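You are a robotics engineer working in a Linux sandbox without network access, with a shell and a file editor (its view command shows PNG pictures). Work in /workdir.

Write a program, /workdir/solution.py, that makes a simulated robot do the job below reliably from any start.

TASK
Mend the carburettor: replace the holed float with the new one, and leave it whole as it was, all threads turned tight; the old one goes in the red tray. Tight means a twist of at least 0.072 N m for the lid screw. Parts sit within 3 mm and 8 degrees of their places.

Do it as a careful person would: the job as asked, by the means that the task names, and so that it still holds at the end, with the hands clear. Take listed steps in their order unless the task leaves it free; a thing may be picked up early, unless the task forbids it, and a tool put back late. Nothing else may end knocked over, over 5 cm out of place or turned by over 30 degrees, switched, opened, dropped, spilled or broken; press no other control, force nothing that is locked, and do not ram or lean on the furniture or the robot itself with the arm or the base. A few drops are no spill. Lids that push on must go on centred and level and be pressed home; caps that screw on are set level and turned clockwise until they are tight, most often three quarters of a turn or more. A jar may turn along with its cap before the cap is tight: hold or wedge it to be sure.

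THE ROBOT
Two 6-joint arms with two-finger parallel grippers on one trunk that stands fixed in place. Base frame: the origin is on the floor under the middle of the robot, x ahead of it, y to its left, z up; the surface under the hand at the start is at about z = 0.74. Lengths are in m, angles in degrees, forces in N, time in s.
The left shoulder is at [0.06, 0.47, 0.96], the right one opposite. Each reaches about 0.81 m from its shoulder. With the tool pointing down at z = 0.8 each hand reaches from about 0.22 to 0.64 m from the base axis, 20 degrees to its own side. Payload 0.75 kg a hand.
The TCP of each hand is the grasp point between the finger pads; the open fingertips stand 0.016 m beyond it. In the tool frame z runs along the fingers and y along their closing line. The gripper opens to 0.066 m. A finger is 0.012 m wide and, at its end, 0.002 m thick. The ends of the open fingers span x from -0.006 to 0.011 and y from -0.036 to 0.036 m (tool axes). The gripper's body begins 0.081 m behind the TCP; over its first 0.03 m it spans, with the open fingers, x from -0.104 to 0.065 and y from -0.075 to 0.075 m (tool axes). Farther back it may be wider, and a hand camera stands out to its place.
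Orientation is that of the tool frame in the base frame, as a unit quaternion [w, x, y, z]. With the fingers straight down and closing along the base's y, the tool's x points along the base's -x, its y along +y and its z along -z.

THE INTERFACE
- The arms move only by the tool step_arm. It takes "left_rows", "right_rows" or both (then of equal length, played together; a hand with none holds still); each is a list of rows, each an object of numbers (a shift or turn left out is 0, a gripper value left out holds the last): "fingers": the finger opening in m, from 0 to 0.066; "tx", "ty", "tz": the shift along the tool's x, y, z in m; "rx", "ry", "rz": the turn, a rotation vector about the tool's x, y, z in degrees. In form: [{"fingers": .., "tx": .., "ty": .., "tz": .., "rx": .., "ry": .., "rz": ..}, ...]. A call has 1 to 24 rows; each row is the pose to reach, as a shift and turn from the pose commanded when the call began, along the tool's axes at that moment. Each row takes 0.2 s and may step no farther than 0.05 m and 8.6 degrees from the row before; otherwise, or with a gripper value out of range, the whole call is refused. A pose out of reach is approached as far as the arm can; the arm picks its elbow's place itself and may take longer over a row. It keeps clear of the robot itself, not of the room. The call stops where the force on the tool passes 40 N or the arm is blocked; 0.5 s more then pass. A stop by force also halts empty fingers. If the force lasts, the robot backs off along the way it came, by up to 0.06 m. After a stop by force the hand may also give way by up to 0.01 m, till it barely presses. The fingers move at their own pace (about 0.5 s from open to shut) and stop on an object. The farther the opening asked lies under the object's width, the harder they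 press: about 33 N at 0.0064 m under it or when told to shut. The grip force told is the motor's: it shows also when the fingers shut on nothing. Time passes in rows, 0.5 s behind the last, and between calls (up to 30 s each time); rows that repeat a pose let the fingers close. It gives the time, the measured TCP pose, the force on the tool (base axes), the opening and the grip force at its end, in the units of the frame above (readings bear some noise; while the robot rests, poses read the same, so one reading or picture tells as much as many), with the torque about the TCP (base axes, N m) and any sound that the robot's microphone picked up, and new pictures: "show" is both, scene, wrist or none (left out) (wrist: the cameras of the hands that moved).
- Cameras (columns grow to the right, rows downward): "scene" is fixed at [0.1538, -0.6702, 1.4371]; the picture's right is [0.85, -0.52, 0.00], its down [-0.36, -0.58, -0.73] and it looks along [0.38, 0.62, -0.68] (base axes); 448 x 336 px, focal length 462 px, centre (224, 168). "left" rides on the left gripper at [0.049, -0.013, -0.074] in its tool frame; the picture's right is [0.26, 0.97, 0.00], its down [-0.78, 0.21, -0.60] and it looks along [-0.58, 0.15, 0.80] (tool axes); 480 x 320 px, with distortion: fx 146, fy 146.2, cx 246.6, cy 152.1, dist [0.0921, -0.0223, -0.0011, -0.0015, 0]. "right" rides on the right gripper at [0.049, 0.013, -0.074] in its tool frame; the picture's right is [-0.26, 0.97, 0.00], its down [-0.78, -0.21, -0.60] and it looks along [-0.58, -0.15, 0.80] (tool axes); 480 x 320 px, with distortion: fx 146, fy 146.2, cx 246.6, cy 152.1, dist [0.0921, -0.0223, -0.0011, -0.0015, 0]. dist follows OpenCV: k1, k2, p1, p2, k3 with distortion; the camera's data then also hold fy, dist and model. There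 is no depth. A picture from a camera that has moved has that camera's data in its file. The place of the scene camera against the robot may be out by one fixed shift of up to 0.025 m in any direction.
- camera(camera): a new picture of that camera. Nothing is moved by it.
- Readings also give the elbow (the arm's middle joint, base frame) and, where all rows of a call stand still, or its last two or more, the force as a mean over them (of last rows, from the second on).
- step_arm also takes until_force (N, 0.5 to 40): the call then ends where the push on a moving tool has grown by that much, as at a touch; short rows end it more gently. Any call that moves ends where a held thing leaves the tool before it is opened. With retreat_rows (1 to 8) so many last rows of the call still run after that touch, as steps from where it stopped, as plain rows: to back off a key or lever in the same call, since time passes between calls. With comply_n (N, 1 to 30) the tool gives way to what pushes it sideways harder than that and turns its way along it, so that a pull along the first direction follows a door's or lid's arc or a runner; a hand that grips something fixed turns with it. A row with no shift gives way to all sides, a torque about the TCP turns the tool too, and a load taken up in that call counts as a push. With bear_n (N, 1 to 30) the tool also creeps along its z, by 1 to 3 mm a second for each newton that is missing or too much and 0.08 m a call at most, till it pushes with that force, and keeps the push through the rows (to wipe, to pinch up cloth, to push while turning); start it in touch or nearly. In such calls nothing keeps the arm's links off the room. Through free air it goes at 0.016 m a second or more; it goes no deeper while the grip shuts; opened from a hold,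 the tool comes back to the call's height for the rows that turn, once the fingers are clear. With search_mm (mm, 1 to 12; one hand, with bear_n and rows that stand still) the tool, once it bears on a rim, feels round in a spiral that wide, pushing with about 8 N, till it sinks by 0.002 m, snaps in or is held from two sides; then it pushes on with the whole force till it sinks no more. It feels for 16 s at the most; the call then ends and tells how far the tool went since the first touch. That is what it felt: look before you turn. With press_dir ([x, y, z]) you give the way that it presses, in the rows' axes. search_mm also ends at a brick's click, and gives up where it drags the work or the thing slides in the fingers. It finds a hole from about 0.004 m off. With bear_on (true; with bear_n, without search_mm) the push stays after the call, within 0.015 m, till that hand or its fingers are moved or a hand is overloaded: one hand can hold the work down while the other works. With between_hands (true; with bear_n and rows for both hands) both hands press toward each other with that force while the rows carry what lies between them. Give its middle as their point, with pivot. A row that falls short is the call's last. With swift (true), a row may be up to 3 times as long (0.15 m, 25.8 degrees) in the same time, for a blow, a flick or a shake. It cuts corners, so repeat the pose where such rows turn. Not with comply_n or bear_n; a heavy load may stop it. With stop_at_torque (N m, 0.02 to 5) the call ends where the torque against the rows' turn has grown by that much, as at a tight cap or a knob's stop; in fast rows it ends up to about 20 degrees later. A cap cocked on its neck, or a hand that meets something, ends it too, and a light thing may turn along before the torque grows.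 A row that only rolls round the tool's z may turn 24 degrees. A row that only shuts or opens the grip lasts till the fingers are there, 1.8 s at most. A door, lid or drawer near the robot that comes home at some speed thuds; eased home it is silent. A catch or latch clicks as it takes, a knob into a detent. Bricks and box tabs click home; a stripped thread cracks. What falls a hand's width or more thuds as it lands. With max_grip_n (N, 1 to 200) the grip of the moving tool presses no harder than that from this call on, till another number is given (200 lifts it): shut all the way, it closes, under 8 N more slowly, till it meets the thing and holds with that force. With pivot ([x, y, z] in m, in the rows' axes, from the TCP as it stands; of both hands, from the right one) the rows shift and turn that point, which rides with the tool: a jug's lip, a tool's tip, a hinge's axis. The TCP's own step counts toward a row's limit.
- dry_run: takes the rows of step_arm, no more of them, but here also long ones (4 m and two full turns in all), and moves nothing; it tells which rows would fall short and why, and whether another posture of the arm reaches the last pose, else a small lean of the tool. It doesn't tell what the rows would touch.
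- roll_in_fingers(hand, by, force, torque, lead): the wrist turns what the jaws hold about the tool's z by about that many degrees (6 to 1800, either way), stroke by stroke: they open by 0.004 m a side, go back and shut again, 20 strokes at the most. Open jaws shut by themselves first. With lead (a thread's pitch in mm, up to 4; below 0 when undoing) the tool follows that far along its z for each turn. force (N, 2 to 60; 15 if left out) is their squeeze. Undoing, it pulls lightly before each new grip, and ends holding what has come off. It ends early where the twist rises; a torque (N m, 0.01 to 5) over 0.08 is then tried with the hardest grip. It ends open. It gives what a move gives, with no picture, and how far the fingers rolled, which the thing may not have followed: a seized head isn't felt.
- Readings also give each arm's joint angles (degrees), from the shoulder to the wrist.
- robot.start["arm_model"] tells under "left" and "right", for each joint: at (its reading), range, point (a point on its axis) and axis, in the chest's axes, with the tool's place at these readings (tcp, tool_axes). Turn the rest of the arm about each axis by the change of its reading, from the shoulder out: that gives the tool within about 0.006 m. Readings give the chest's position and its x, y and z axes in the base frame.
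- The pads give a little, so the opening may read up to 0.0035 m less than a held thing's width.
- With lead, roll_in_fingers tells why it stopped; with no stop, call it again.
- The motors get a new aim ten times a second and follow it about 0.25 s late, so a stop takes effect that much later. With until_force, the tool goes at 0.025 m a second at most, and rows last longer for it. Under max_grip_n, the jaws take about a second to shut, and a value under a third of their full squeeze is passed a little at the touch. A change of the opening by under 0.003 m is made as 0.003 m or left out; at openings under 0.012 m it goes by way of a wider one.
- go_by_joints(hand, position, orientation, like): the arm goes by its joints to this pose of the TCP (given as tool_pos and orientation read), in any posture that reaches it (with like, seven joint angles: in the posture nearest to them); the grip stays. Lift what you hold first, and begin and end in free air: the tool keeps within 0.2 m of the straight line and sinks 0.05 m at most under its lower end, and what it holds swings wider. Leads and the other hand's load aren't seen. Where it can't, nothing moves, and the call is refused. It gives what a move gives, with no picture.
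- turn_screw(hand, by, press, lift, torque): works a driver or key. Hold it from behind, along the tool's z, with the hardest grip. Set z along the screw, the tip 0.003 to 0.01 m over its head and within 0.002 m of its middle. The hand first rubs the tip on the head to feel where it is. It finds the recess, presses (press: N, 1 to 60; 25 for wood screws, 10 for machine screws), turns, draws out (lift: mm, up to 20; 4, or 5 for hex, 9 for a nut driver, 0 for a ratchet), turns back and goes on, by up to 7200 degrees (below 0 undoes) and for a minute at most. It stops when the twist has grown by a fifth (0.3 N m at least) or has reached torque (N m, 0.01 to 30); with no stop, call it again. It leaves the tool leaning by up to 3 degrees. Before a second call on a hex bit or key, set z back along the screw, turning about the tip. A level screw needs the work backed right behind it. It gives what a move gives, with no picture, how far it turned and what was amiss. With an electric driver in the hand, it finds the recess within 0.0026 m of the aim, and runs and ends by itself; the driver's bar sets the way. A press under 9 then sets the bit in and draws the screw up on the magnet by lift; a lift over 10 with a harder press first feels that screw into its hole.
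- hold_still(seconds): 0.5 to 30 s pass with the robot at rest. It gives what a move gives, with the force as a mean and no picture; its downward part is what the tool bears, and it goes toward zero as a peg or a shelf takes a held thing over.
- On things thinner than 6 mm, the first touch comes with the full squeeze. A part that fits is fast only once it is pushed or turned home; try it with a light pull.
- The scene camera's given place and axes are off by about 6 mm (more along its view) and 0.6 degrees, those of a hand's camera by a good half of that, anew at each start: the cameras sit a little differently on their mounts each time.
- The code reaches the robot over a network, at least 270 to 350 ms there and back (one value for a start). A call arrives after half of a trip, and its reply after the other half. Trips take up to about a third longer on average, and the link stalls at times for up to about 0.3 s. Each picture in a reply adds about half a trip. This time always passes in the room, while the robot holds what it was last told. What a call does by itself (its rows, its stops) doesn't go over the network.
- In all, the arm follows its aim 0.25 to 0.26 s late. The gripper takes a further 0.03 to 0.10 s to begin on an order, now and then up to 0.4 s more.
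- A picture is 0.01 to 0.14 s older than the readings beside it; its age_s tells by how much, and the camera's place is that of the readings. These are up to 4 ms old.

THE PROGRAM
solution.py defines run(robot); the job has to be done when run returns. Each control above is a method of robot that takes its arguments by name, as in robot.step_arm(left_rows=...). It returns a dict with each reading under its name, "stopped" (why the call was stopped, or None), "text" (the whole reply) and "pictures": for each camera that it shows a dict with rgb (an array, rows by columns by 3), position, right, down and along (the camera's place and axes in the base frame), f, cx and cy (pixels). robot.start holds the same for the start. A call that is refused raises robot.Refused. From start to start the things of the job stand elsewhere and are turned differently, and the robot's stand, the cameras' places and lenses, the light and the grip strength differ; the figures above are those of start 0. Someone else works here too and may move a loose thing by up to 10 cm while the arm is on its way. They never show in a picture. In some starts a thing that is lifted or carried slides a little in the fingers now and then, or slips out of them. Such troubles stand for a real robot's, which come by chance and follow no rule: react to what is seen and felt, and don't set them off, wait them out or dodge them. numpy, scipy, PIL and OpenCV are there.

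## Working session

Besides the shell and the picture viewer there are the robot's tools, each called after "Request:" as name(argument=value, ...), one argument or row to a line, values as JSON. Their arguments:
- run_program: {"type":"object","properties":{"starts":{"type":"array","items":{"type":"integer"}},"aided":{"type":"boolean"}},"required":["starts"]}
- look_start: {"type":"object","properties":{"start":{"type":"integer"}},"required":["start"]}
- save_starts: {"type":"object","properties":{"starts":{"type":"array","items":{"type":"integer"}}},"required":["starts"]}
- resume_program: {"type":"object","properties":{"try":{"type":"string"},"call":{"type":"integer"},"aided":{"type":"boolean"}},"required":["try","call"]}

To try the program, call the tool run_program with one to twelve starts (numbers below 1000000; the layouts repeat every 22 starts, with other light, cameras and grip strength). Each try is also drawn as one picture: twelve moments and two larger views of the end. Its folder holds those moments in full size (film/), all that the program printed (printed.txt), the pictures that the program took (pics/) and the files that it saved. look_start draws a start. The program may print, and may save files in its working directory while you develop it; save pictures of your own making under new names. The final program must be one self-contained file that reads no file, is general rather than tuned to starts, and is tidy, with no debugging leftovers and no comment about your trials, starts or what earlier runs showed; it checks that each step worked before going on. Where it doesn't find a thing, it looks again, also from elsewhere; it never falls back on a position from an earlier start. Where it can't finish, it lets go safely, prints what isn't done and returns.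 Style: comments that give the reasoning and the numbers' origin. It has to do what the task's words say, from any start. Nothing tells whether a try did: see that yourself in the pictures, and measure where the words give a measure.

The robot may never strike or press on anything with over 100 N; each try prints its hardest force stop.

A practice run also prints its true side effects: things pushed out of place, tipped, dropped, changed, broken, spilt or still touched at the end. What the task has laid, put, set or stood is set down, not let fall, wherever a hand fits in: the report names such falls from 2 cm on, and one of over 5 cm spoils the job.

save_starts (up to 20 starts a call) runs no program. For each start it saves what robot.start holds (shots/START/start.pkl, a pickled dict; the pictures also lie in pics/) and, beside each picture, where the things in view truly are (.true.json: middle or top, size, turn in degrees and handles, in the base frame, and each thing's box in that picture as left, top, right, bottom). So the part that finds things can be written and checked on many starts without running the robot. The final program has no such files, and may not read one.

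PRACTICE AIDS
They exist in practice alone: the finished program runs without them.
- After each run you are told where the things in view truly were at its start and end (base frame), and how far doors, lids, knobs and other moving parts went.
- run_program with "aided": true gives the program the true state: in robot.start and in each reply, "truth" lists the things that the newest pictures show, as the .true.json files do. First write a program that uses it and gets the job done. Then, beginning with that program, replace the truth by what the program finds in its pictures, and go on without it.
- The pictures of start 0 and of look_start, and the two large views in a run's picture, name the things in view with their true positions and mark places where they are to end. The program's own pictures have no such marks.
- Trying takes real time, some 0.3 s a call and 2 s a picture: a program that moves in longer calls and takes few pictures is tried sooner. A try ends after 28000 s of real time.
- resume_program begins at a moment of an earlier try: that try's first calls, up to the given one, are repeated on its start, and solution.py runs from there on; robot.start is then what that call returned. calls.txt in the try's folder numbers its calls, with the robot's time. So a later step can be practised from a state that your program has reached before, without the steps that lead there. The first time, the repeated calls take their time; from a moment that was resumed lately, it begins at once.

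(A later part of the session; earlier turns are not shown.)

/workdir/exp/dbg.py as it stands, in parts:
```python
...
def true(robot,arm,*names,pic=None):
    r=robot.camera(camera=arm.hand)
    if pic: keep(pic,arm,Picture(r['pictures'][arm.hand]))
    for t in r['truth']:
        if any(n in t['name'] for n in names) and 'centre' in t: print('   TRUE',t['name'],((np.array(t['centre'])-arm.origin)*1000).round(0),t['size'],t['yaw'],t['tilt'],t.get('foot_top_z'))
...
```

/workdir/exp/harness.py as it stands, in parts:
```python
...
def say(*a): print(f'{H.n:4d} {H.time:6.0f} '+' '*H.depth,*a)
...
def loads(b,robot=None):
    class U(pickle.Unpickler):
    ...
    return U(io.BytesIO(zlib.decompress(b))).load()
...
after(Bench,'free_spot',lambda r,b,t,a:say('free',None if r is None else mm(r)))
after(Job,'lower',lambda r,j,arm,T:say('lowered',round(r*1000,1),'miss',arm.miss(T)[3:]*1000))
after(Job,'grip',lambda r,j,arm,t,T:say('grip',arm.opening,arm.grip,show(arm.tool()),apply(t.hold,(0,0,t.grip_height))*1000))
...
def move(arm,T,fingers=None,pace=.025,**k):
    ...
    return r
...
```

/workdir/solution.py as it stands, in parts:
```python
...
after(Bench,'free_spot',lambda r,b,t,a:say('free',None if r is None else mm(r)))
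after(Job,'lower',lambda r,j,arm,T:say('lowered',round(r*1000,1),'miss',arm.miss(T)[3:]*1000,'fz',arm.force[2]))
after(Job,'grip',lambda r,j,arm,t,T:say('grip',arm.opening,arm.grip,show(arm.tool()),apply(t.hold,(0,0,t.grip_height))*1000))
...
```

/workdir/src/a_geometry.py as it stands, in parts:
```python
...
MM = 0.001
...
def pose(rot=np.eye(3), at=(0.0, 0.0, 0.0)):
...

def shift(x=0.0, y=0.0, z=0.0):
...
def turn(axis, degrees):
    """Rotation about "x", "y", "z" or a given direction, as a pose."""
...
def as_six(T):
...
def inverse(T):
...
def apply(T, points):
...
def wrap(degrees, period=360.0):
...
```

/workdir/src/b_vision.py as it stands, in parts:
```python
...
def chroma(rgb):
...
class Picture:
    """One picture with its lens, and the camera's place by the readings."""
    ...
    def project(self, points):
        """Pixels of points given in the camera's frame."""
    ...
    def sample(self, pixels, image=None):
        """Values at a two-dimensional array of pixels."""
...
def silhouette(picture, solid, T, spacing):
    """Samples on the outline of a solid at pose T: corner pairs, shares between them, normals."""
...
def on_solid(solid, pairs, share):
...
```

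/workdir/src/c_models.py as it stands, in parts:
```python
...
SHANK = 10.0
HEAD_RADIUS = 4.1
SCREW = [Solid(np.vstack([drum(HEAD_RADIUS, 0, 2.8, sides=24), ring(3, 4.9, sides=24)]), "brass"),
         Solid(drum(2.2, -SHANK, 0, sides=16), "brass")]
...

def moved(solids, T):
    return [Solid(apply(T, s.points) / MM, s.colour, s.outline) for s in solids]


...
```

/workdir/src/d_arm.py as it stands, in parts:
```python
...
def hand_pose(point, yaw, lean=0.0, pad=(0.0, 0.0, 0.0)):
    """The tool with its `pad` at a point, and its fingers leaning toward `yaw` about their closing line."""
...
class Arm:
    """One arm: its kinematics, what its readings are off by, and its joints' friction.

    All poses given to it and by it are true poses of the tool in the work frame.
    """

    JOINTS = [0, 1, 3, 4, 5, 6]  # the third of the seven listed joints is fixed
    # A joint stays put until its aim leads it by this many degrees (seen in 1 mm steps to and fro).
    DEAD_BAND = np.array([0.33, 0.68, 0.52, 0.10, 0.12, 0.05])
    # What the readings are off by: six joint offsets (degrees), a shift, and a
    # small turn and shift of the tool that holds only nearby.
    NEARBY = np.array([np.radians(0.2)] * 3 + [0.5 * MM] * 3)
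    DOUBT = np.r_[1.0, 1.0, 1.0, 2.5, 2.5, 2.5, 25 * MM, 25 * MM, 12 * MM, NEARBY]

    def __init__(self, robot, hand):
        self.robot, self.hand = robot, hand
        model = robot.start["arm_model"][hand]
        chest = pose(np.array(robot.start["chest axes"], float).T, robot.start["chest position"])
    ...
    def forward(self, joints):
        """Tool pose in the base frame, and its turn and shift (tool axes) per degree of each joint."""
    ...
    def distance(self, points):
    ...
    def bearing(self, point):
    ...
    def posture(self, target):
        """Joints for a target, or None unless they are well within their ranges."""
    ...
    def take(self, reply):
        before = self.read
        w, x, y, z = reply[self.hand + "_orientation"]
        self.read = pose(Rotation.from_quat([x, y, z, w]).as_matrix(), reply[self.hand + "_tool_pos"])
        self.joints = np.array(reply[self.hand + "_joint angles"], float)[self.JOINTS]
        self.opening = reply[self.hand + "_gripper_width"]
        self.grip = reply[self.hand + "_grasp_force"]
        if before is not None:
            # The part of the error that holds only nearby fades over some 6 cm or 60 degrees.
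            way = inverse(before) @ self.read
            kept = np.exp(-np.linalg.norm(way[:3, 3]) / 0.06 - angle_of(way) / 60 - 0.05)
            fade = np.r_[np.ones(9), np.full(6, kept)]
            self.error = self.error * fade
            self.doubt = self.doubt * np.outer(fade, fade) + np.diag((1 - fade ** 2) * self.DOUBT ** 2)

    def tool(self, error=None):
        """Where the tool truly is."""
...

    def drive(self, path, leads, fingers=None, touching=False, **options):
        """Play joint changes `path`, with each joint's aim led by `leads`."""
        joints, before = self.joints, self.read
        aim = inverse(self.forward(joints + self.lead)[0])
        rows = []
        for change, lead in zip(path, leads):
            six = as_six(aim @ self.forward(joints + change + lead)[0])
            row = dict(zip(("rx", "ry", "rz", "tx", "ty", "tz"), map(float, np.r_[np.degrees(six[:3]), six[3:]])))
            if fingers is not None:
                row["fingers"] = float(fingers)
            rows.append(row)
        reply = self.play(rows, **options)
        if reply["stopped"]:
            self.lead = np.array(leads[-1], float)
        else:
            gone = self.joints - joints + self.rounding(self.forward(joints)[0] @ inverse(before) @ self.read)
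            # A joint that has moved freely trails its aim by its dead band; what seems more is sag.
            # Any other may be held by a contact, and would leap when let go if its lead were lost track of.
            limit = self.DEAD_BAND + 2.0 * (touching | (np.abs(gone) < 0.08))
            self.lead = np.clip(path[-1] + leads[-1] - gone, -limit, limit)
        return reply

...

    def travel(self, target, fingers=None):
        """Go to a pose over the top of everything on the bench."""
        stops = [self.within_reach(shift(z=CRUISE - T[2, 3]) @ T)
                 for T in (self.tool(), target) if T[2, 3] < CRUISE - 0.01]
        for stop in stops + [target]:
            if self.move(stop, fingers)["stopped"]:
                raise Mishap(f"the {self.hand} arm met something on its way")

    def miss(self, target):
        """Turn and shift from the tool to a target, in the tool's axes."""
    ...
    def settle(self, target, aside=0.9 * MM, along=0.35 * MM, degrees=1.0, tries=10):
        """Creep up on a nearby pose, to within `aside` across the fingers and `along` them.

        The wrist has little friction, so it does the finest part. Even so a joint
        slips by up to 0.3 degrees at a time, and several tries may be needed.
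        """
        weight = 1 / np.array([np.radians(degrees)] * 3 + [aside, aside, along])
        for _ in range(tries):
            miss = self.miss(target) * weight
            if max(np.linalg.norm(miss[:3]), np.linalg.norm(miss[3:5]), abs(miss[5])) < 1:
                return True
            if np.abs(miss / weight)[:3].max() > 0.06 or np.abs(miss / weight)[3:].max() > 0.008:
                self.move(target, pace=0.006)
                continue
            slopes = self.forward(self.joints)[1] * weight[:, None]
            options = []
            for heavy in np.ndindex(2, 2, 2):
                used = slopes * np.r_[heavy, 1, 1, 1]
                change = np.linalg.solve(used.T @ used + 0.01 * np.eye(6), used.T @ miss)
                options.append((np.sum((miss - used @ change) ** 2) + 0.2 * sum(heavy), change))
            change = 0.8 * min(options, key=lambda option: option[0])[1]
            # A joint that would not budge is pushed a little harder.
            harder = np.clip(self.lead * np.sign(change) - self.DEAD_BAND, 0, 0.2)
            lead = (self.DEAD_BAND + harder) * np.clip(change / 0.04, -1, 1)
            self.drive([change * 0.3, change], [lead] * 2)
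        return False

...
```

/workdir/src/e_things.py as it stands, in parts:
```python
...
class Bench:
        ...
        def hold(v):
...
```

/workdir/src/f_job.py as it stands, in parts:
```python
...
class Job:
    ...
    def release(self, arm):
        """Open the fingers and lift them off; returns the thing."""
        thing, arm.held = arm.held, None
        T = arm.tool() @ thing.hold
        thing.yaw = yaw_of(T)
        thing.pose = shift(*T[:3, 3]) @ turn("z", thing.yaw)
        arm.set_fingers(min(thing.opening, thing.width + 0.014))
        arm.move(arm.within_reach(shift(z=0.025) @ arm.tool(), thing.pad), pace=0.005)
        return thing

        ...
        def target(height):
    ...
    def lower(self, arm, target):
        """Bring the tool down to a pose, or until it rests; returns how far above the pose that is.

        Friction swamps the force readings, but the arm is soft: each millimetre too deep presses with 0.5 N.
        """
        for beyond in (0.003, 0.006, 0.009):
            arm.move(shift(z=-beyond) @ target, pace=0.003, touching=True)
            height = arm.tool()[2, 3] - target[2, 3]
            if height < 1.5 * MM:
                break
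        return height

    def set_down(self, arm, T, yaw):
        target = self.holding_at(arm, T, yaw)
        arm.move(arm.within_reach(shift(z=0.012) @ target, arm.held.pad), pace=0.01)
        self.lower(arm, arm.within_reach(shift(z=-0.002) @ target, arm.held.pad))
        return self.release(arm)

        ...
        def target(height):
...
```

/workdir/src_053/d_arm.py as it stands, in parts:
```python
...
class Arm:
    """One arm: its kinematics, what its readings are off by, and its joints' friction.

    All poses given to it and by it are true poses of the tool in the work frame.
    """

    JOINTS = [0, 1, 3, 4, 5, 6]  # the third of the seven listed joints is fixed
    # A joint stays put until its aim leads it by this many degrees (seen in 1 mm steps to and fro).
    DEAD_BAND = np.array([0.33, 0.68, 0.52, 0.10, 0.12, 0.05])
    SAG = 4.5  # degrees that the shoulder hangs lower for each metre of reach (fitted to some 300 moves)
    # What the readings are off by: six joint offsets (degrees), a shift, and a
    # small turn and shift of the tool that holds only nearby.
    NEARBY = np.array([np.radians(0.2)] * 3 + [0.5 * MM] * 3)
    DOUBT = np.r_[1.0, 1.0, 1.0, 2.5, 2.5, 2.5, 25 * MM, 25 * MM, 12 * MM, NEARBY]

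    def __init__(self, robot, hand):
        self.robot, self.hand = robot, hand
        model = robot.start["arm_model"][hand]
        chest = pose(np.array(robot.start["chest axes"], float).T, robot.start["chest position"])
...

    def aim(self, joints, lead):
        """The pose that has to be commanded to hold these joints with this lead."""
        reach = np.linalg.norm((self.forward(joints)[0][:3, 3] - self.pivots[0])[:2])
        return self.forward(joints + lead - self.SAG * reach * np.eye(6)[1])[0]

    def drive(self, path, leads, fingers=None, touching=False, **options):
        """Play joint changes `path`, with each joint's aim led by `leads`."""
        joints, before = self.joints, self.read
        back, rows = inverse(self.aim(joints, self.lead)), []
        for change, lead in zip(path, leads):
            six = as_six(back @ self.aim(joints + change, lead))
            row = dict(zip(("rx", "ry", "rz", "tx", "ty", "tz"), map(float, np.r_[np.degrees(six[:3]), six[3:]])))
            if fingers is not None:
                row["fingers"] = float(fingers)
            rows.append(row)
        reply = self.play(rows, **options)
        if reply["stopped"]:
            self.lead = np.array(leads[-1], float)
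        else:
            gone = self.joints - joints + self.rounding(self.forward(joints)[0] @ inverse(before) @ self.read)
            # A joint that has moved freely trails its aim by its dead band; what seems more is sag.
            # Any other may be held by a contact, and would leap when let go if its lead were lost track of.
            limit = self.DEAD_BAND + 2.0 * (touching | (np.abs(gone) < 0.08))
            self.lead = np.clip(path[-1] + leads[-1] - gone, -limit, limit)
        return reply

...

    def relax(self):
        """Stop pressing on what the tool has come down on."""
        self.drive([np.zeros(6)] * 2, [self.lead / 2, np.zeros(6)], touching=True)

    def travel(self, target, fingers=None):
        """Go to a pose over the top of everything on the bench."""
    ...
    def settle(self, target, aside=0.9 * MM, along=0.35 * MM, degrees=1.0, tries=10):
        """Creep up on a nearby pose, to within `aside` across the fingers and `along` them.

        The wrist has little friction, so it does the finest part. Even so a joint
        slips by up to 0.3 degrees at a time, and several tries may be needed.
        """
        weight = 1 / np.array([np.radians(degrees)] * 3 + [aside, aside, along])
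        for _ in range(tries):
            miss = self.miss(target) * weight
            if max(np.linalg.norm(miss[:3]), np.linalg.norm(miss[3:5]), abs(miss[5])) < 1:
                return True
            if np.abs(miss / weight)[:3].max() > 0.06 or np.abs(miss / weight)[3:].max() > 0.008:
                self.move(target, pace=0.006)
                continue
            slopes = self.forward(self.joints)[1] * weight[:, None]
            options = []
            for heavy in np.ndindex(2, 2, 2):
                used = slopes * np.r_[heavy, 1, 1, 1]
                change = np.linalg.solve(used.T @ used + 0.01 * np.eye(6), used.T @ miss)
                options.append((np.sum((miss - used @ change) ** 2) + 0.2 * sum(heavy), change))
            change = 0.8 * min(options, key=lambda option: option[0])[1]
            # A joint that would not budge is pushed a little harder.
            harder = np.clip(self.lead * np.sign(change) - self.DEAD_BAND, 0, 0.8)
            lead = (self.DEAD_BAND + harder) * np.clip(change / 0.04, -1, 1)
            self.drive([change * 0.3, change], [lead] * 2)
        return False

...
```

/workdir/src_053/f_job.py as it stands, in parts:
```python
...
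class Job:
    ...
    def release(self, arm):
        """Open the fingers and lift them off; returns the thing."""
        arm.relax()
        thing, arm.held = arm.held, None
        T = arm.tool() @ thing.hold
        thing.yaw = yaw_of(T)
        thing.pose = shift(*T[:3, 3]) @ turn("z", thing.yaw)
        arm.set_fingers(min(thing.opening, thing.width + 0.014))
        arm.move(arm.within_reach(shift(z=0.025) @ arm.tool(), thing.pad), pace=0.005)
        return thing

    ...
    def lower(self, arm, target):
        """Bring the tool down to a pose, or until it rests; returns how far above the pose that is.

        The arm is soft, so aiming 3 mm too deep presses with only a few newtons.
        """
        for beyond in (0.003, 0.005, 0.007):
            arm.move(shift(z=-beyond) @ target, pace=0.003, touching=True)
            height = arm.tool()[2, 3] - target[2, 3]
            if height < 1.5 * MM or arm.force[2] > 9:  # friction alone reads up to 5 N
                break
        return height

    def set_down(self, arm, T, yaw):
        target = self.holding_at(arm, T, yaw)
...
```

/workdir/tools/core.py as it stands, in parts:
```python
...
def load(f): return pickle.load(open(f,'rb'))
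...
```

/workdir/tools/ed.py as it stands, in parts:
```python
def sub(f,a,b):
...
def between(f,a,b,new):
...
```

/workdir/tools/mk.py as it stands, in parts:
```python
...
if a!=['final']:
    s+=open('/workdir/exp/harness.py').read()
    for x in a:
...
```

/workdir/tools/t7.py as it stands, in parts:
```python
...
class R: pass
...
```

View /workdir/view/a.png

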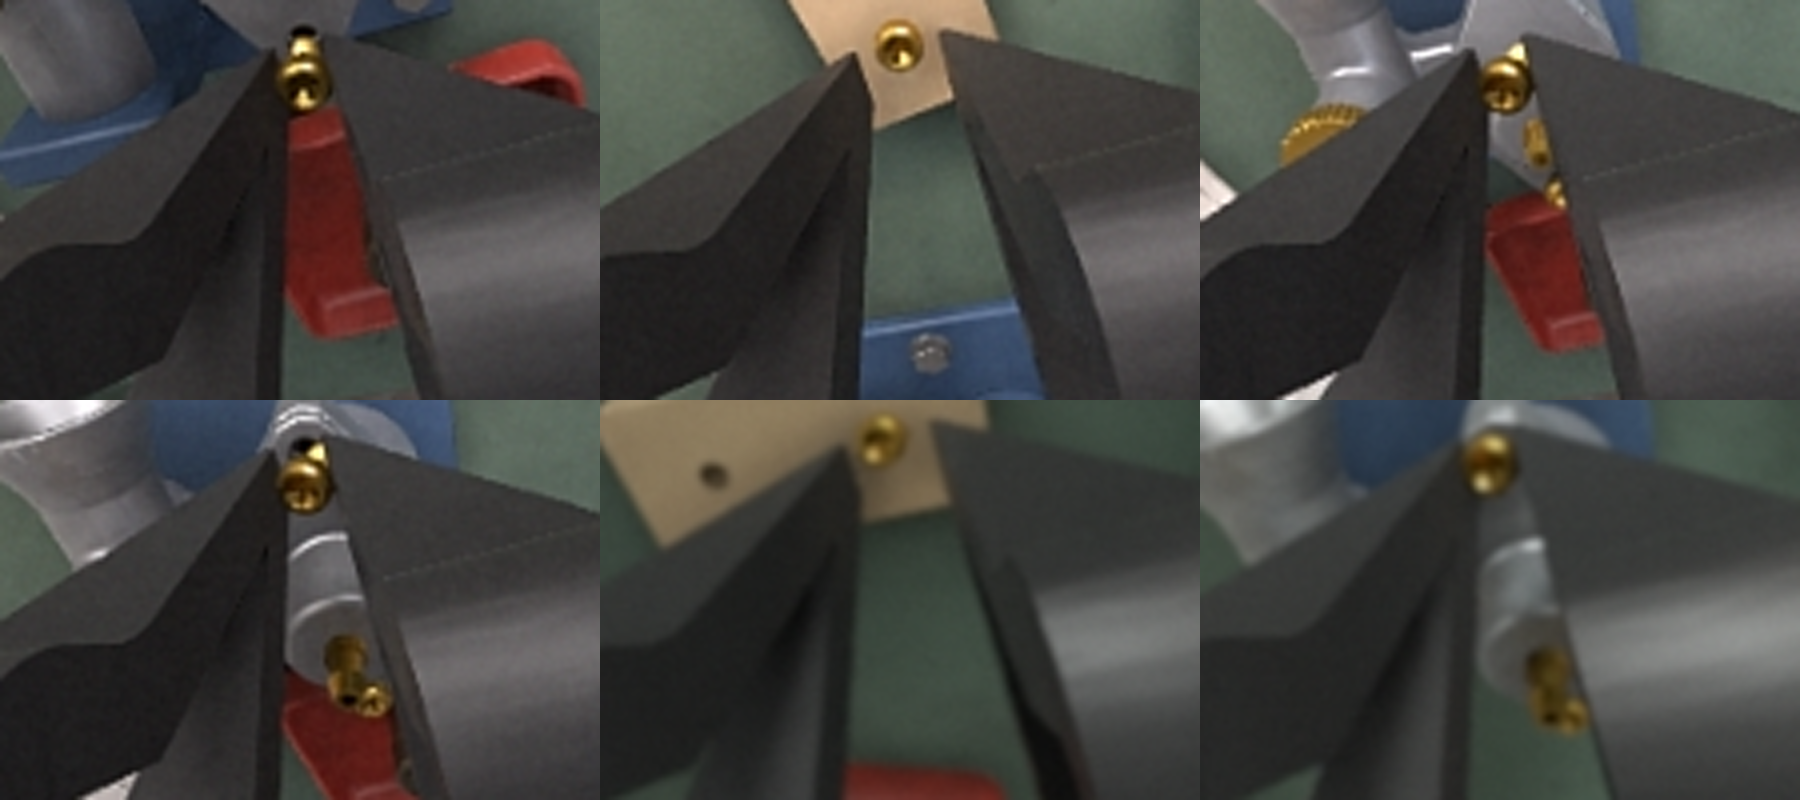

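```bash
cd /workdir; cat tools/core.py; ./py tools/t7.py; cat > /tmp/x4.py <<'E'
exec(open('tools/t7.py').read().split('for s in range')[0])
for s in (2,19):
    st=load(f'shots/{s}/start.pkl'); r=R(); r.start=st
    A={h:Arm(r,h) for h in('right','left')}
    T={}
    for c in('scene','left','right'):
        j=json.load(open(f'shots/{s}/pics/000_{c}.true.json'))
        for t in (j if isinstance(j,list) else j.get('things',j)):
            if 'centre' in t: T[t['name']]=t
    b=T['screw block']; print(s,b['centre'],b['yaw'],{k:v['centre'] for k,v in T.items()})
    for h,a in A.items():
        p=np.array(b['centre'])-(0,0,.74)
        for along in (0,-.02,.02):
            q=p+along*np.array([np.cos(np.radians(b['yaw'])),np.sin(np.radians(b['yaw'])),0])
            bear=a.bearing(q); off=wrap(b['yaw']-bear,180)
            row=[]
            for play in (0,10,20,30,40,50):
                yaw=bear+off-np.clip(off,-play,play)
                row.append([next((l for l in range(0,70,2) if a.posture(hand_pose(q+(0,0,dz),yaw,l,(.003,0,.014))) is not None),99) for dz in (0,.045)])
            print(h,along,round(float(a.distance(q)),3),round(bear),round(off),row)
E
./py /tmp/x4.py
```

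```text
import glob,pickle,sys,os
for f in sorted(glob.glob('/workdir/src/*.py')):
    exec(compile(open(f).read(),f,'exec'),globals())
np.set_printoptions(precision=3, suppress=True, linewidth=170)
def load(f): return pickle.load(open(f,'rb'))
def draw(pic,solids,count,sc=4,crop=None,reach=2,gamma=.8):
    im=cv2.resize((255*(pic.rgb[:,:,::-1]/255)**gamma).astype(np.uint8),None,fx=sc,fy=sc,interpolation=cv2.INTER_CUBIC)
    for s,T in solids:
        pr,sh,n=silhouette(pic,s,T,1.5)
        for p in pic.project(apply(T,on_solid(s,pr,sh))): 
            q=np.clip((p+.5)*sc,-9,9999).astype(int); cv2.circle(im,tuple(q),0 if not s.outline else 1,(255,255,255) if not s.outline else (0,0,255),-1)
    if count:
        o,pr,sh,m,n,ok=outline_points(pic,solids,count,reach)
        for p in m[ok]: cv2.circle(im,tuple(((p+.5)*sc).astype(int)),1,(0,255,0),-1)
    if crop: im=im[crop[1]*sc:crop[3]*sc,crop[0]*sc:crop[2]*sc]
    return im
def grid(ims,cols):
    h=max(i.shape[0] for i in ims);w=max(i.shape[1] for i in ims)
    ims=[np.pad(i,((0,h-i.shape[0]),(0,w-i.shape[1]),(0,0))) for i in ims]
    while len(ims)%cols: ims.append(np.zeros_like(ims[0]))
    return np.vstack([np.hstack(ims[i:i+cols]) for i in range(0,len(ims),cols)])
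def picof(f):
    d=load(f); p=Picture.__new__(Picture); p.rgb=d['rgb'].astype(np.float32); p.focal,p.centre,p.dist=d['lens']; p.size=np.array(p.rgb.shape[1::-1]); p.read=d['read']
    d['fingers']=[(s,inverse(d['mount'])@shift(y=side*d['opening']/2)) for side,ss in FINGERS.items() for s in ss]
    d['cam']=d['tool']@d['mount']
    return p,d
 0 [ 0.433 -0.14 ] scrR  0/44 scrL  0/26 carb  0/36 float  0/10 tray 10/ 8 block  0/99 | block [  61. -117.] -110.0 leaf [123. -16.]
 1 [ 0.483 -0.09 ] scrR  0/38 scrL  0/24 carb  0/32 float 99/ 2 tray 16/ 0 block  0/99 | block [   0. -161.] -81.0 leaf [173. -30.]
 2 [0.483 0.06 ] scrR 16/ 6 scrL 30/ 0 carb 24/ 0 float 99/ 0 tray 20/ 0 block 30/30 | block [ 87. -60.] 0 leaf None
 3 [ 0.433 -0.04 ] scrR  0/18 scrL  0/ 4 carb  0/12 float 44/ 0 tray 12/ 0 block  0/99 | block [  22. -152.] -90.0 leaf [155. -65.]
 4 [ 0.483 -0.19 ] scrR  0/99 scrL  0/52 carb  0/99 float  0/26 tray  0/ 0 block  0/99 | block [  64. -168.] -103.0 leaf [141. -59.]
 5 [ 0.533 -0.19 ] scrR  0/99 scrL  0/99 carb  0/99 float 12/38 tray  0/ 6 block  0/99 | block [  39. -137.] -108.0 leaf None
 6 [ 0.483 -0.19 ] scrR  0/99 scrL  0/52 carb  0/99 float 22/14 tray  0/ 8 block  0/99 | block [   5. -162.] -100.0 leaf [137.  -1.]
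 7 [ 0.483 -0.09 ] scrR  0/38 scrL  0/24 carb  0/32 float 99/28 tray  4/ 0 block  0/99 | block [  43. -106.] -84.0 leaf None
 8 [ 0.483 -0.09 ] scrR  0/38 scrL  0/24 carb  0/32 float 22/ 4 tray  0/ 0 block  0/99 | block [   9. -200.] -101.0 leaf None
 9 [ 0.533 -0.19 ] scrR  0/99 scrL  0/99 carb  0/99 float 24/36 tray  4/16 block  0/99 | block [  74. -134.] -87.0 leaf None
10 [ 0.483 -0.09 ] scrR  0/38 scrL  0/24 carb  0/32 float 42/ 8 tray  0/ 0 block  0/99 | block [  89. -165.] -97.0 leaf None
11 [ 0.433 -0.09 ] scrR  0/30 scrL  0/14 carb  0/22 float  0/ 0 tray 14/ 0 block  0/99 | block [  20. -160.] -63.0 leaf None
12 [ 0.433 -0.09 ] scrR  0/30 scrL  0/14 carb  0/22 float 30/12 tray  8/ 0 block  0/99 | block [  88. -142.] -67.0 leaf [165.   3.]
13 [ 0.483 -0.14 ] scrR  0/58 scrL  0/36 carb  0/44 float  0/20 tray 16/ 4 block  0/99 | block [  21. -168.] -92.0 leaf [127.   8.]
14 [ 0.433 -0.09 ] scrR  0/30 scrL  0/14 carb  0/22 float 28/ 0 tray  0/ 0 block  0/99 | block [  12. -190.] -72.0 leaf [115. -41.]
15 [ 0.483 -0.19 ] scrR  0/99 scrL  0/52 carb  0/99 float 22/18 tray  0/ 8 block  0/99 | block [  53. -134.] -96.0 leaf [114.  -9.]
16 [ 0.483 -0.14 ] scrR  0/58 scrL  0/36 carb  0/44 float 28/20 tray  0/ 0 block  0/99 | block [  22. -115.] -81.0 leaf [155. -14.]
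17 [ 0.483 -0.14 ] scrR  0/58 scrL  0/36 carb  0/44 float 22/18 tray  0/ 4 block  0/99 | block [   4. -114.] -111.0 leaf None
18 [ 0.433 -0.09 ] scrR  0/30 scrL  0/14 carb  0/22 float 22/ 0 tray  0/ 0 block  0/99 | block [129. -87.] -90.0 leaf None
19 [0.433 0.01 ] scrR  0/ 6 scrL 10/ 0 carb  4/ 0 float 99/ 0 tray 28/ 0 block  0/99 | block [  59. -163.] -118.0 leaf NoneTraceback (most recent call last):
  File "/tmp/x4.py", line 10, in <module>
    b=T['screw block']; print(s,b['centre'],b['yaw'],{k:v['centre'] for k,v in T.items()})
      ~^^^^^^^^^^^^^^^
KeyError: 'screw block'
```

View /workdir/shots/2/pics/000_scene.png

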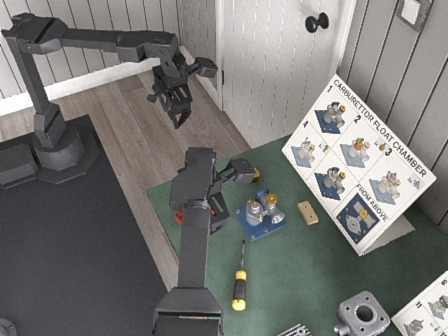

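```bash
cd /workdir; cat > /tmp/e4.py <<'E'
from ed import *
A='src/d_arm.py'; J='src/f_job.py'; T='src/e_things.py'; M='src/c_models.py'; H='exp/harness.py'
sub(A,'''    # What the readings are off by''','''    SAG = 4.5  # degrees that the shoulder hangs lower for each metre of reach (fitted to some 300 moves)
    # What the readings are off by''')
sub(A,'''        aim = inverse(self.forward(joints + self.lead)[0])
        rows = []
        for change, lead in zip(path, leads):
            six = as_six(aim @ self.forward(joints + change + lead)[0])
''','''        back, rows = inverse(self.aim(joints, self.lead)), []
        for change, lead in zip(path, leads):
            six = as_six(back @ self.aim(joints + change, lead))
''')
sub(A,'''    def drive(self''','''    def aim(self, joints, lead):
        """The pose that has to be commanded to hold these joints with this lead."""
        reach = np.linalg.norm((self.forward(joints)[0][:3, 3] - self.pivots[0])[:2])
        return self.forward(joints + lead - self.SAG * reach * np.eye(6)[1])[0]

    def drive(self''')
sub(A,"- self.DEAD_BAND, 0, 0.2)","- self.DEAD_BAND, 0, 0.8)")
sub(A,'''    def travel(self''','''    def relax(self):
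        """Stop pressing on what the tool has come down on."""
        self.drive([np.zeros(6)] * 2, [self.lead / 2, np.zeros(6)], touching=True)

    def travel(self''')
sub(A,'''        self.grip = reply[self.hand + "_grasp_force"]
''','''        self.grip = reply[self.hand + "_grasp_force"]
        self.force = np.array(reply[self.hand + "_ft_force"])
''')
between(J,'''        Friction swamps''',"    def set_down(",'''        The arm is soft, so aiming 3 mm too deep presses with only a few newtons.
        """
        for beyond in (0.003, 0.005, 0.007):
            arm.move(shift(z=-beyond) @ target, pace=0.003, touching=True)
            height = arm.tool()[2, 3] - target[2, 3]
            if height < 1.5 * MM or arm.force[2] > 9:  # friction alone reads up to 5 N
                break
        return height

''')
sub(J,'''        thing, arm.held = arm.held, None
''','''        arm.relax()
        thing, arm.held = arm.held, None
''')
sub(H,"say('lowered',round(r*1000,1),'miss',arm.miss(T)[3:]*1000)","say('lowered',round(r*1000,1),'miss',arm.miss(T)[3:]*1000,'fz',arm.force[2])")
sub(M,'''def moved(solids, T):''','''def match_screw(picture, poses, length):
    """Which of many poses (camera frame) of a screw best covers the brass in a picture; None if none does.

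    A screw is some 12 pixels wide and full of highlights, so its patch says more than its edges do.
    The head shows as a disc, and the `length` of shank that is in sight as a bar with round ends.
    """
    heads, tips = (picture.project(poses[:, :3, 3] + poses[:, :3, 2] * z) for z in (1.7 * MM, 1.5 * MM - length))
    steps = np.arange(-18, 18.01, 0.6)
    window = heads.mean(0) + np.stack(np.meshgrid(steps, steps), -1)
    yellow = -picture.sample(window, chroma(cv2.GaussianBlur(picture.rgb, (0, 0), 0.6)))[..., 1]
    brass = np.clip((yellow - np.median(yellow) - 0.35) / 0.15, -1, 1).ravel()
    scale = picture.focal[0] * MM / poses[:, 2, 3].mean()
    offsets, bars = window.reshape(-1, 2) - heads[:, None], (tips - heads)[:, None]
    shares = np.clip((offsets * bars).sum(2) / np.maximum((bars ** 2).sum(2), 1e-6), 0, 1)
    inside = np.maximum(HEAD_RADIUS * scale - np.linalg.norm(offsets, axis=2),
                        2.0 * scale - np.linalg.norm(offsets - shares[..., None] * bars, axis=2))
    cover = np.clip(inside + 0.5, 0, 1)
    best = np.argmax(cover @ brass)
    return best, cover[best] @ brass / cover[best].sum()


def moved(solids, T):''')
E
./py /tmp/e4.py; cat > /tmp/x5.py <<'E'
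from dr import *
import glob,os,time
np.set_printoptions(precision=1,suppress=True,linewidth=200)
def st(f):
    b,arm,attrs,truth,origin=loads(open(f,'rb').read())
    p=Picture.__new__(Picture); p.__dict__.update(attrs); p.rgb=cv2.imread(f[:-2]+'png')[:,:,::-1].astype(np.float32)
    return b,arm,p,truth,origin
def fit_held(arm,p):
    s=arm.held; middle=shift(z=1.7*MM); at=(s.hold@middle)[:3,3]*(1,0,1); rot=pose(s.hold[:3,:3]); 
    tilt=np.eye(4)
    for k in range(2):
        c=[shift(*at)@shift(x,y)@tilt@rot@inverse(middle) for x in MM*np.arange(-4,4.1,.25) for y in MM*np.arange(-1.5,1.51,.25)] if k==0 else \
          [shift(*at)@shift(x,y)@tilt@rot@inverse(middle) for x in MM*np.arange(-1,1.1,.2) for y in MM*np.arange(-1,1.1,.2)]
        i,q=match_screw(p,inverse(arm.mount)@np.array(c),SHANK*MM); at=(c[i]@middle)[:3,3]
        ts=[(a,b) for a in range(-20,21,2) for b in range(-24,25,2)]
        c=[shift(*at)@turn('x',a)@turn('y',b)@rot@inverse(middle) for a,b in ts]
        i,q=match_screw(p,inverse(arm.mount)@np.array(c),SHANK*MM); tilt=turn('x',ts[i][0])@turn('y',ts[i][1])
    return c[i],ts[i],q
ims=[]
for d in sorted(glob.glob('/workdir/runs/05[0-2]*')+glob.glob('/workdir/runs/04[89]*')):
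    cnt=0
    for f in sorted(glob.glob(d+'/p*.st')):
        try: b,arm,p,truth,origin=st(f)
        except Exception as e: continue
        if not isinstance(arm.held,Screw) or origin is None: continue
        T,t,q=fit_held(arm,p)
        c=apply(arm.tool()@T,(0,0,-2.7*MM))*1000
        ts=[x for x in truth if x['name']=='lid screw' and 'centre' in x]
        e=min([(c-(np.array(x['centre'])-origin)*1000,x['tilt']) for x in ts],key=lambda r:np.linalg.norm(r[0]),default=None)
        print(os.path.basename(d),f[-7:-3],'z',round(arm.tool()[2,3]*1000),(T@shift(z=1.7*MM))[:3,3]*1000,t,round(q,2),e if e and np.linalg.norm(e[0])<10 else None,arm.opening)
        cnt+=1
        if cnt>11: break
E
time ./py /tmp/x5.py | cut -c1-150
```

```text
048_start1 0120 z 84 [ 2.1 -0.2 12. ] (-6, -6) 0.65 (array([-0.4, -0.4, -0.6]), 0) 0.0078
048_start1 0122 z 40 [ 1.4 -0.2 12. ] (-4, -2) 0.61 (array([-0.3,  0.6, -1. ]), 1) 0.0078
048_start1 0258 z 81 [ 0.9 -0.3 12.9] (-2, -4) 0.72 (array([-1.4,  1.5, -0.7]), 0) 0.0078
048_start1 0260 z 45 [ 1.1 -0.3 12.9] (-2, -8) 0.62 (array([-2. ,  1.2, -1. ]), 0) 0.0078
048_start18 0105 z 77 [ 2.6 -0.7 11.9] (-6, -2) 0.78 (array([ 0.4, -0.5, -1.3]), 1) 0.0079
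048_start18 0107 z 35 [ 2.6 -0.7 11.9] (-4, -6) 0.63 (array([-0.3, -0.5, -0.7]), 2) 0.0079
048_start18 0322 z 72 [ 1.2 -0.7 12.5] (-8, -2) 0.68 (array([ 0.8, -0.7, -0.8]), 0) 0.0077
048_start18 0324 z 34 [ 0.7 -0.8 12.5] (-4, -2) 0.67 (array([ 0.3, -0.6, -1.6]), 2) 0.0077
048_start18 0335 z 36 [ 0.6 -0.8 12.7] (-8, 2) 0.67 (array([ 0.5, -1.1, -1.4]), 2) 0.0077
048_start18 0352 z 38 [ 1.  -0.8 12.4] (-6, -4) 0.69 (array([ 0.4, -0.6, -1.6]), 2) 0.0077
048_start18 0371 z 41 [ 0.7 -0.7 12.6] (-8, 6) 0.64 (array([ 0.6, -1.4, -2.1]), 1) 0.0077
048_start18 0627 z 138 [ 4.5 -0.5 11. ] (-8, -2) 0.63 (array([ 1.1, -0.1,  0.5]), 1) 0.0077
048_start18 0629 z 100 [ 4.3 -0.5 11. ] (-8, 12) 0.78 (array([ 0.9, -1.3,  0.5]), 1) 0.0077
048_start18 0654 z 142 [ 4.2 -0.5 11.2] (-4, 0) 0.83 (array([ 0.4, -0.4,  1. ]), 2) 0.0079
048_start18 0656 z 94 [ 4.5 -0.5 11.2] (-6, 0) 0.89 (array([ 0.1, -1.5,  0.9]), 1) 0.0079
048_start44 0095 z 80 [ 2.8 -0.  11.5] (0, -8) 0.52 (array([ 0.7,  0.6, -0.2]), 0) 0.0078
048_start44 0097 z 43 [ 2.8 -0.3 11.5] (-4, -8) 0.51 (array([0.8, 0.2, 0.2]), 1) 0.0078
048_start44 0249 z 83 [ 2.6 -0.2 11. ] (-6, 10) 0.76 (array([ 0.9, -1.2,  0.5]), 1) 0.0078
048_start44 0251 z 44 [ 2.6 -0.3 11. ] (-4, 14) 0.67 (array([ 1.5, -1.3,  1.3]), 1) 0.0078
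048_start44 0258 z 42 [ 2.7 -0.3 10.8] (-4, 14) 0.64 (array([ 1.3, -1.3, -0.1]), 1) 0.0078
048_start44 0480 z 137 [ 3.1 -0.  10.7] (-4, 6) 0.75 (array([-0.2,  0. ,  0.3]), 0) 0.0078
048_start44 0482 z 99 [ 3.2 -0.2 10.7] (-4, 12) 0.78 (array([ 0.4, -0.6,  0.9]), 0) 0.0078
048_start44 0515 z 137 [ 2.8 -0.3 10.9] (0, -2) 0.78 (array([-0.2, -0. ,  1.1]), 1) 0.0078
048_start44 0517 z 99 [ 2.9 -0.2 10.9] (-2, 0) 0.8 (array([-0.6, -0.2,  0.3]), 1) 0.0078
052_start1 0104 z 88 [ 2.8 -0.3 11.9] (-6, -4) 0.66 (array([-0.9,  1.1, -0.2]), 0) 0.0078
052_start1 0106 z 44 [ 2.6 -0.3 11.9] (-4, -4) 0.69 (array([-1. ,  0.4, -0.5]), 1) 0.0078
052_start1 0205 z 76 [ 0.3 -0.  11. ] (-2, -4) 0.64 (array([-1.5, -0.2,  0.9]), 0) 0.0078
052_start1 0207 z 38 [ 0.9 -0.3 11. ] (-4, -8) 0.64 (array([-1.6, -0.7,  0.3]), 0) 0.0078
052_start1 0380 z 115 [ 2.3 -0.2 11.6] (-6, 2) 0.79 (array([-0.2,  0.6, -0. ]), 2) 0.0076
052_start1 0382 z 94 [ 2.3 -0.3 11.6] (-6, 16) 0.79 (array([-0.1, -0.9,  0.6]), 1) 0.0076
052_start1 0401 z 137 [ 2.8 -0.2 11.1] (-10, -12) 0.89 (array([ 0.4, -0.4,  0.5]), 14) 0.008
052_start1 0403 z 95 [ 2.6 -0.2 11.1] (-10, 4) 0.85 (array([-0. , -1.3,  0. ]), 14) 0.008
052_start19 0138 z 91 [ 2.4 -0.5 10.8] (14, -6) 0.5 (array([ 1.4,  0.6, -1.2]), 2) 0.0078
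052_start19 0140 z 43 [ 2.1 -0.5 10.8] (16, -8) 0.51 (array([ 1.8,  1.6, -1.6]), 1) 0.0078
052_start19 0265 z 83 [ 3.8  0.2 10.7] (2, 0) 0.81 (array([-1. ,  0.2,  0.3]), 1) 0.0078
052_start19 0267 z 42 [ 4.1  0.2 10.7] (0, -2) 0.71 (array([-0.2,  0. , -1.4]), 1) 0.0078
052_start19 0393 z 134 [ 2.5  0.  10.6] (-4, 0) 0.89 (array([-0.3,  0.8,  0.1]), 5) 0.0078
052_start19 0395 z 97 [ 2.5  0.2 10.6] (-4, 0) 0.9 (array([ 0.2,  0.5, -0.1]), 5) 0.0078
052_start19 0415 z 126 [ 5.8 -0.5 10.5] (-10, -20) 0.77 (array([-1.8, -3.1,  3.2]), 15) 0.0078
052_start19 0417 z 91 [ 5.7 -0.3 10.5] (-6, -12) 0.82 (array([-0.1, -1.1,  0.9]), 15) 0.0078
052_start7 0101 z 83 [ 3.2 -0.3 10.9] (-2, 0) 0.84 (array([-0.5, -0.6, -0.7]), 1) 0.008
052_start7 0103 z 44 [ 2.7 -0.2 10.9] (-6, 10) 0.73 (array([-0.7, -1.5,  0.2]), 1) 0.008
052_start7 0220 z 82 [-0.8 -0.3 10.7] (0, 0) 0.87 (array([ 0.1, -0.1,  0. ]), 1) 0.008
052_start7 0222 z 43 [-0.6 -0.3 10.7] (0, -2) 0.74 (array([-0.9, -0.5,  0.3]), 1) 0.008
052_start7 0394 z 142 [ 4.6 -0.2 10.7] (-4, 2) 0.81 (array([ 0.3, -0. , -0.1]), 1) 0.008
052_start7 0396 z 96 [ 4.5 -0.2 10.7] (-4, 2) 0.88 (array([0.2, 0.1, 0.7]), 2) 0.008
052_start7 0415 z 92 [ 4.6 -0.  10.7] (-4, 0) 0.9 (array([0.1, 0.1, 0.5]), 3) 0.008
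052_start7 0434 z 98 [ 4.6 -0.  10.5] (-2, 2) 0.84 (array([-0.1,  0.1,  0.4]), 2) 0.008
052_start7 0467 z 137 [ 4.9 -0.3 10.4] (0, 0) 0.87 (array([-0.1, -0.4,  1.4]), 2) 0.008
052_start7 0469 z 97 [ 5.  -0.2 10.4] (-2, 6) 0.88 (array([-0.6, -1.1,  1.2]), 1) 0.008
real	0m26.289s
user	0m39.145s
sys	0m2.578s
```

```bash
cd /workdir; grep -n "SAG\|def relax\|self.force" src/d_arm.py; grep -n "def match_screw" src/c_models.py; grep -n "relax\|arm.force" src/f_job.py; cat > /tmp/x6.py <<'E'
exec(open('/tmp/x5.py').read().split('ims=[]')[0])
ims=[]
for d,n in (('052_start1',380),('052_start1',382),('052_start1',401),('052_start1',403),('052_start19',138),('052_start19',395),('052_start19',415),('052_start19',417),('052_start7',396),('048_start44',251),('048_start18',629),('048_start44',95)):
    b,arm,p,truth,origin=st(f'/workdir/runs/{d}/p{n:04d}.st')
    s=arm.held
    c=p.project((inverse(arm.mount)@s.hold)[:3,3][None])[0]
    steps=np.arange(-16,16,.2); w=c+np.stack(np.meshgrid(steps,steps),-1)
    rgb=p.sample(w); y=-p.sample(w,chroma(cv2.GaussianBlur(p.rgb,(0,0),.6)))[...,1]
    lin=(rgb[...,0]+rgb[...,1])/2-rgb[...,2]
    im=np.clip(rgb[:,:,::-1]*1.2,0,255).astype(np.uint8)
    for solid in SCREW:
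        T=inverse(arm.mount)@s.hold
        pr,sh,_=silhouette(p,solid,T,1.)
        for q in p.project(apply(T,on_solid(solid,pr,sh))): cv2.circle(im,tuple(((q-c+16)*5).astype(int)),0,(255,255,255),-1)
    g=lambda a:cv2.cvtColor(np.clip(a,0,255).astype(np.uint8),cv2.COLOR_GRAY2BGR)
    ims.append(np.vstack([im,g((y-np.median(y))*250),g(lin*2.5)]))
cv2.imwrite('view/a.png',np.hstack(ims))
E
./py /tmp/x6.py
```

```text
34:    SAG = 4.5  # degrees that the shoulder hangs lower for each metre of reach (fitted to some 300 moves)
143:        self.force = np.array(reply[self.hand + "_ft_force"])
199:        return self.forward(joints + lead - self.SAG * reach * np.eye(6)[1])[0]
250:    def relax(self):
68:def match_screw(picture, poses, length):
158:        arm.relax()
204:            if height < 1.5 * MM or arm.force[2] > 9:  # friction alone reads up to 5 N
```

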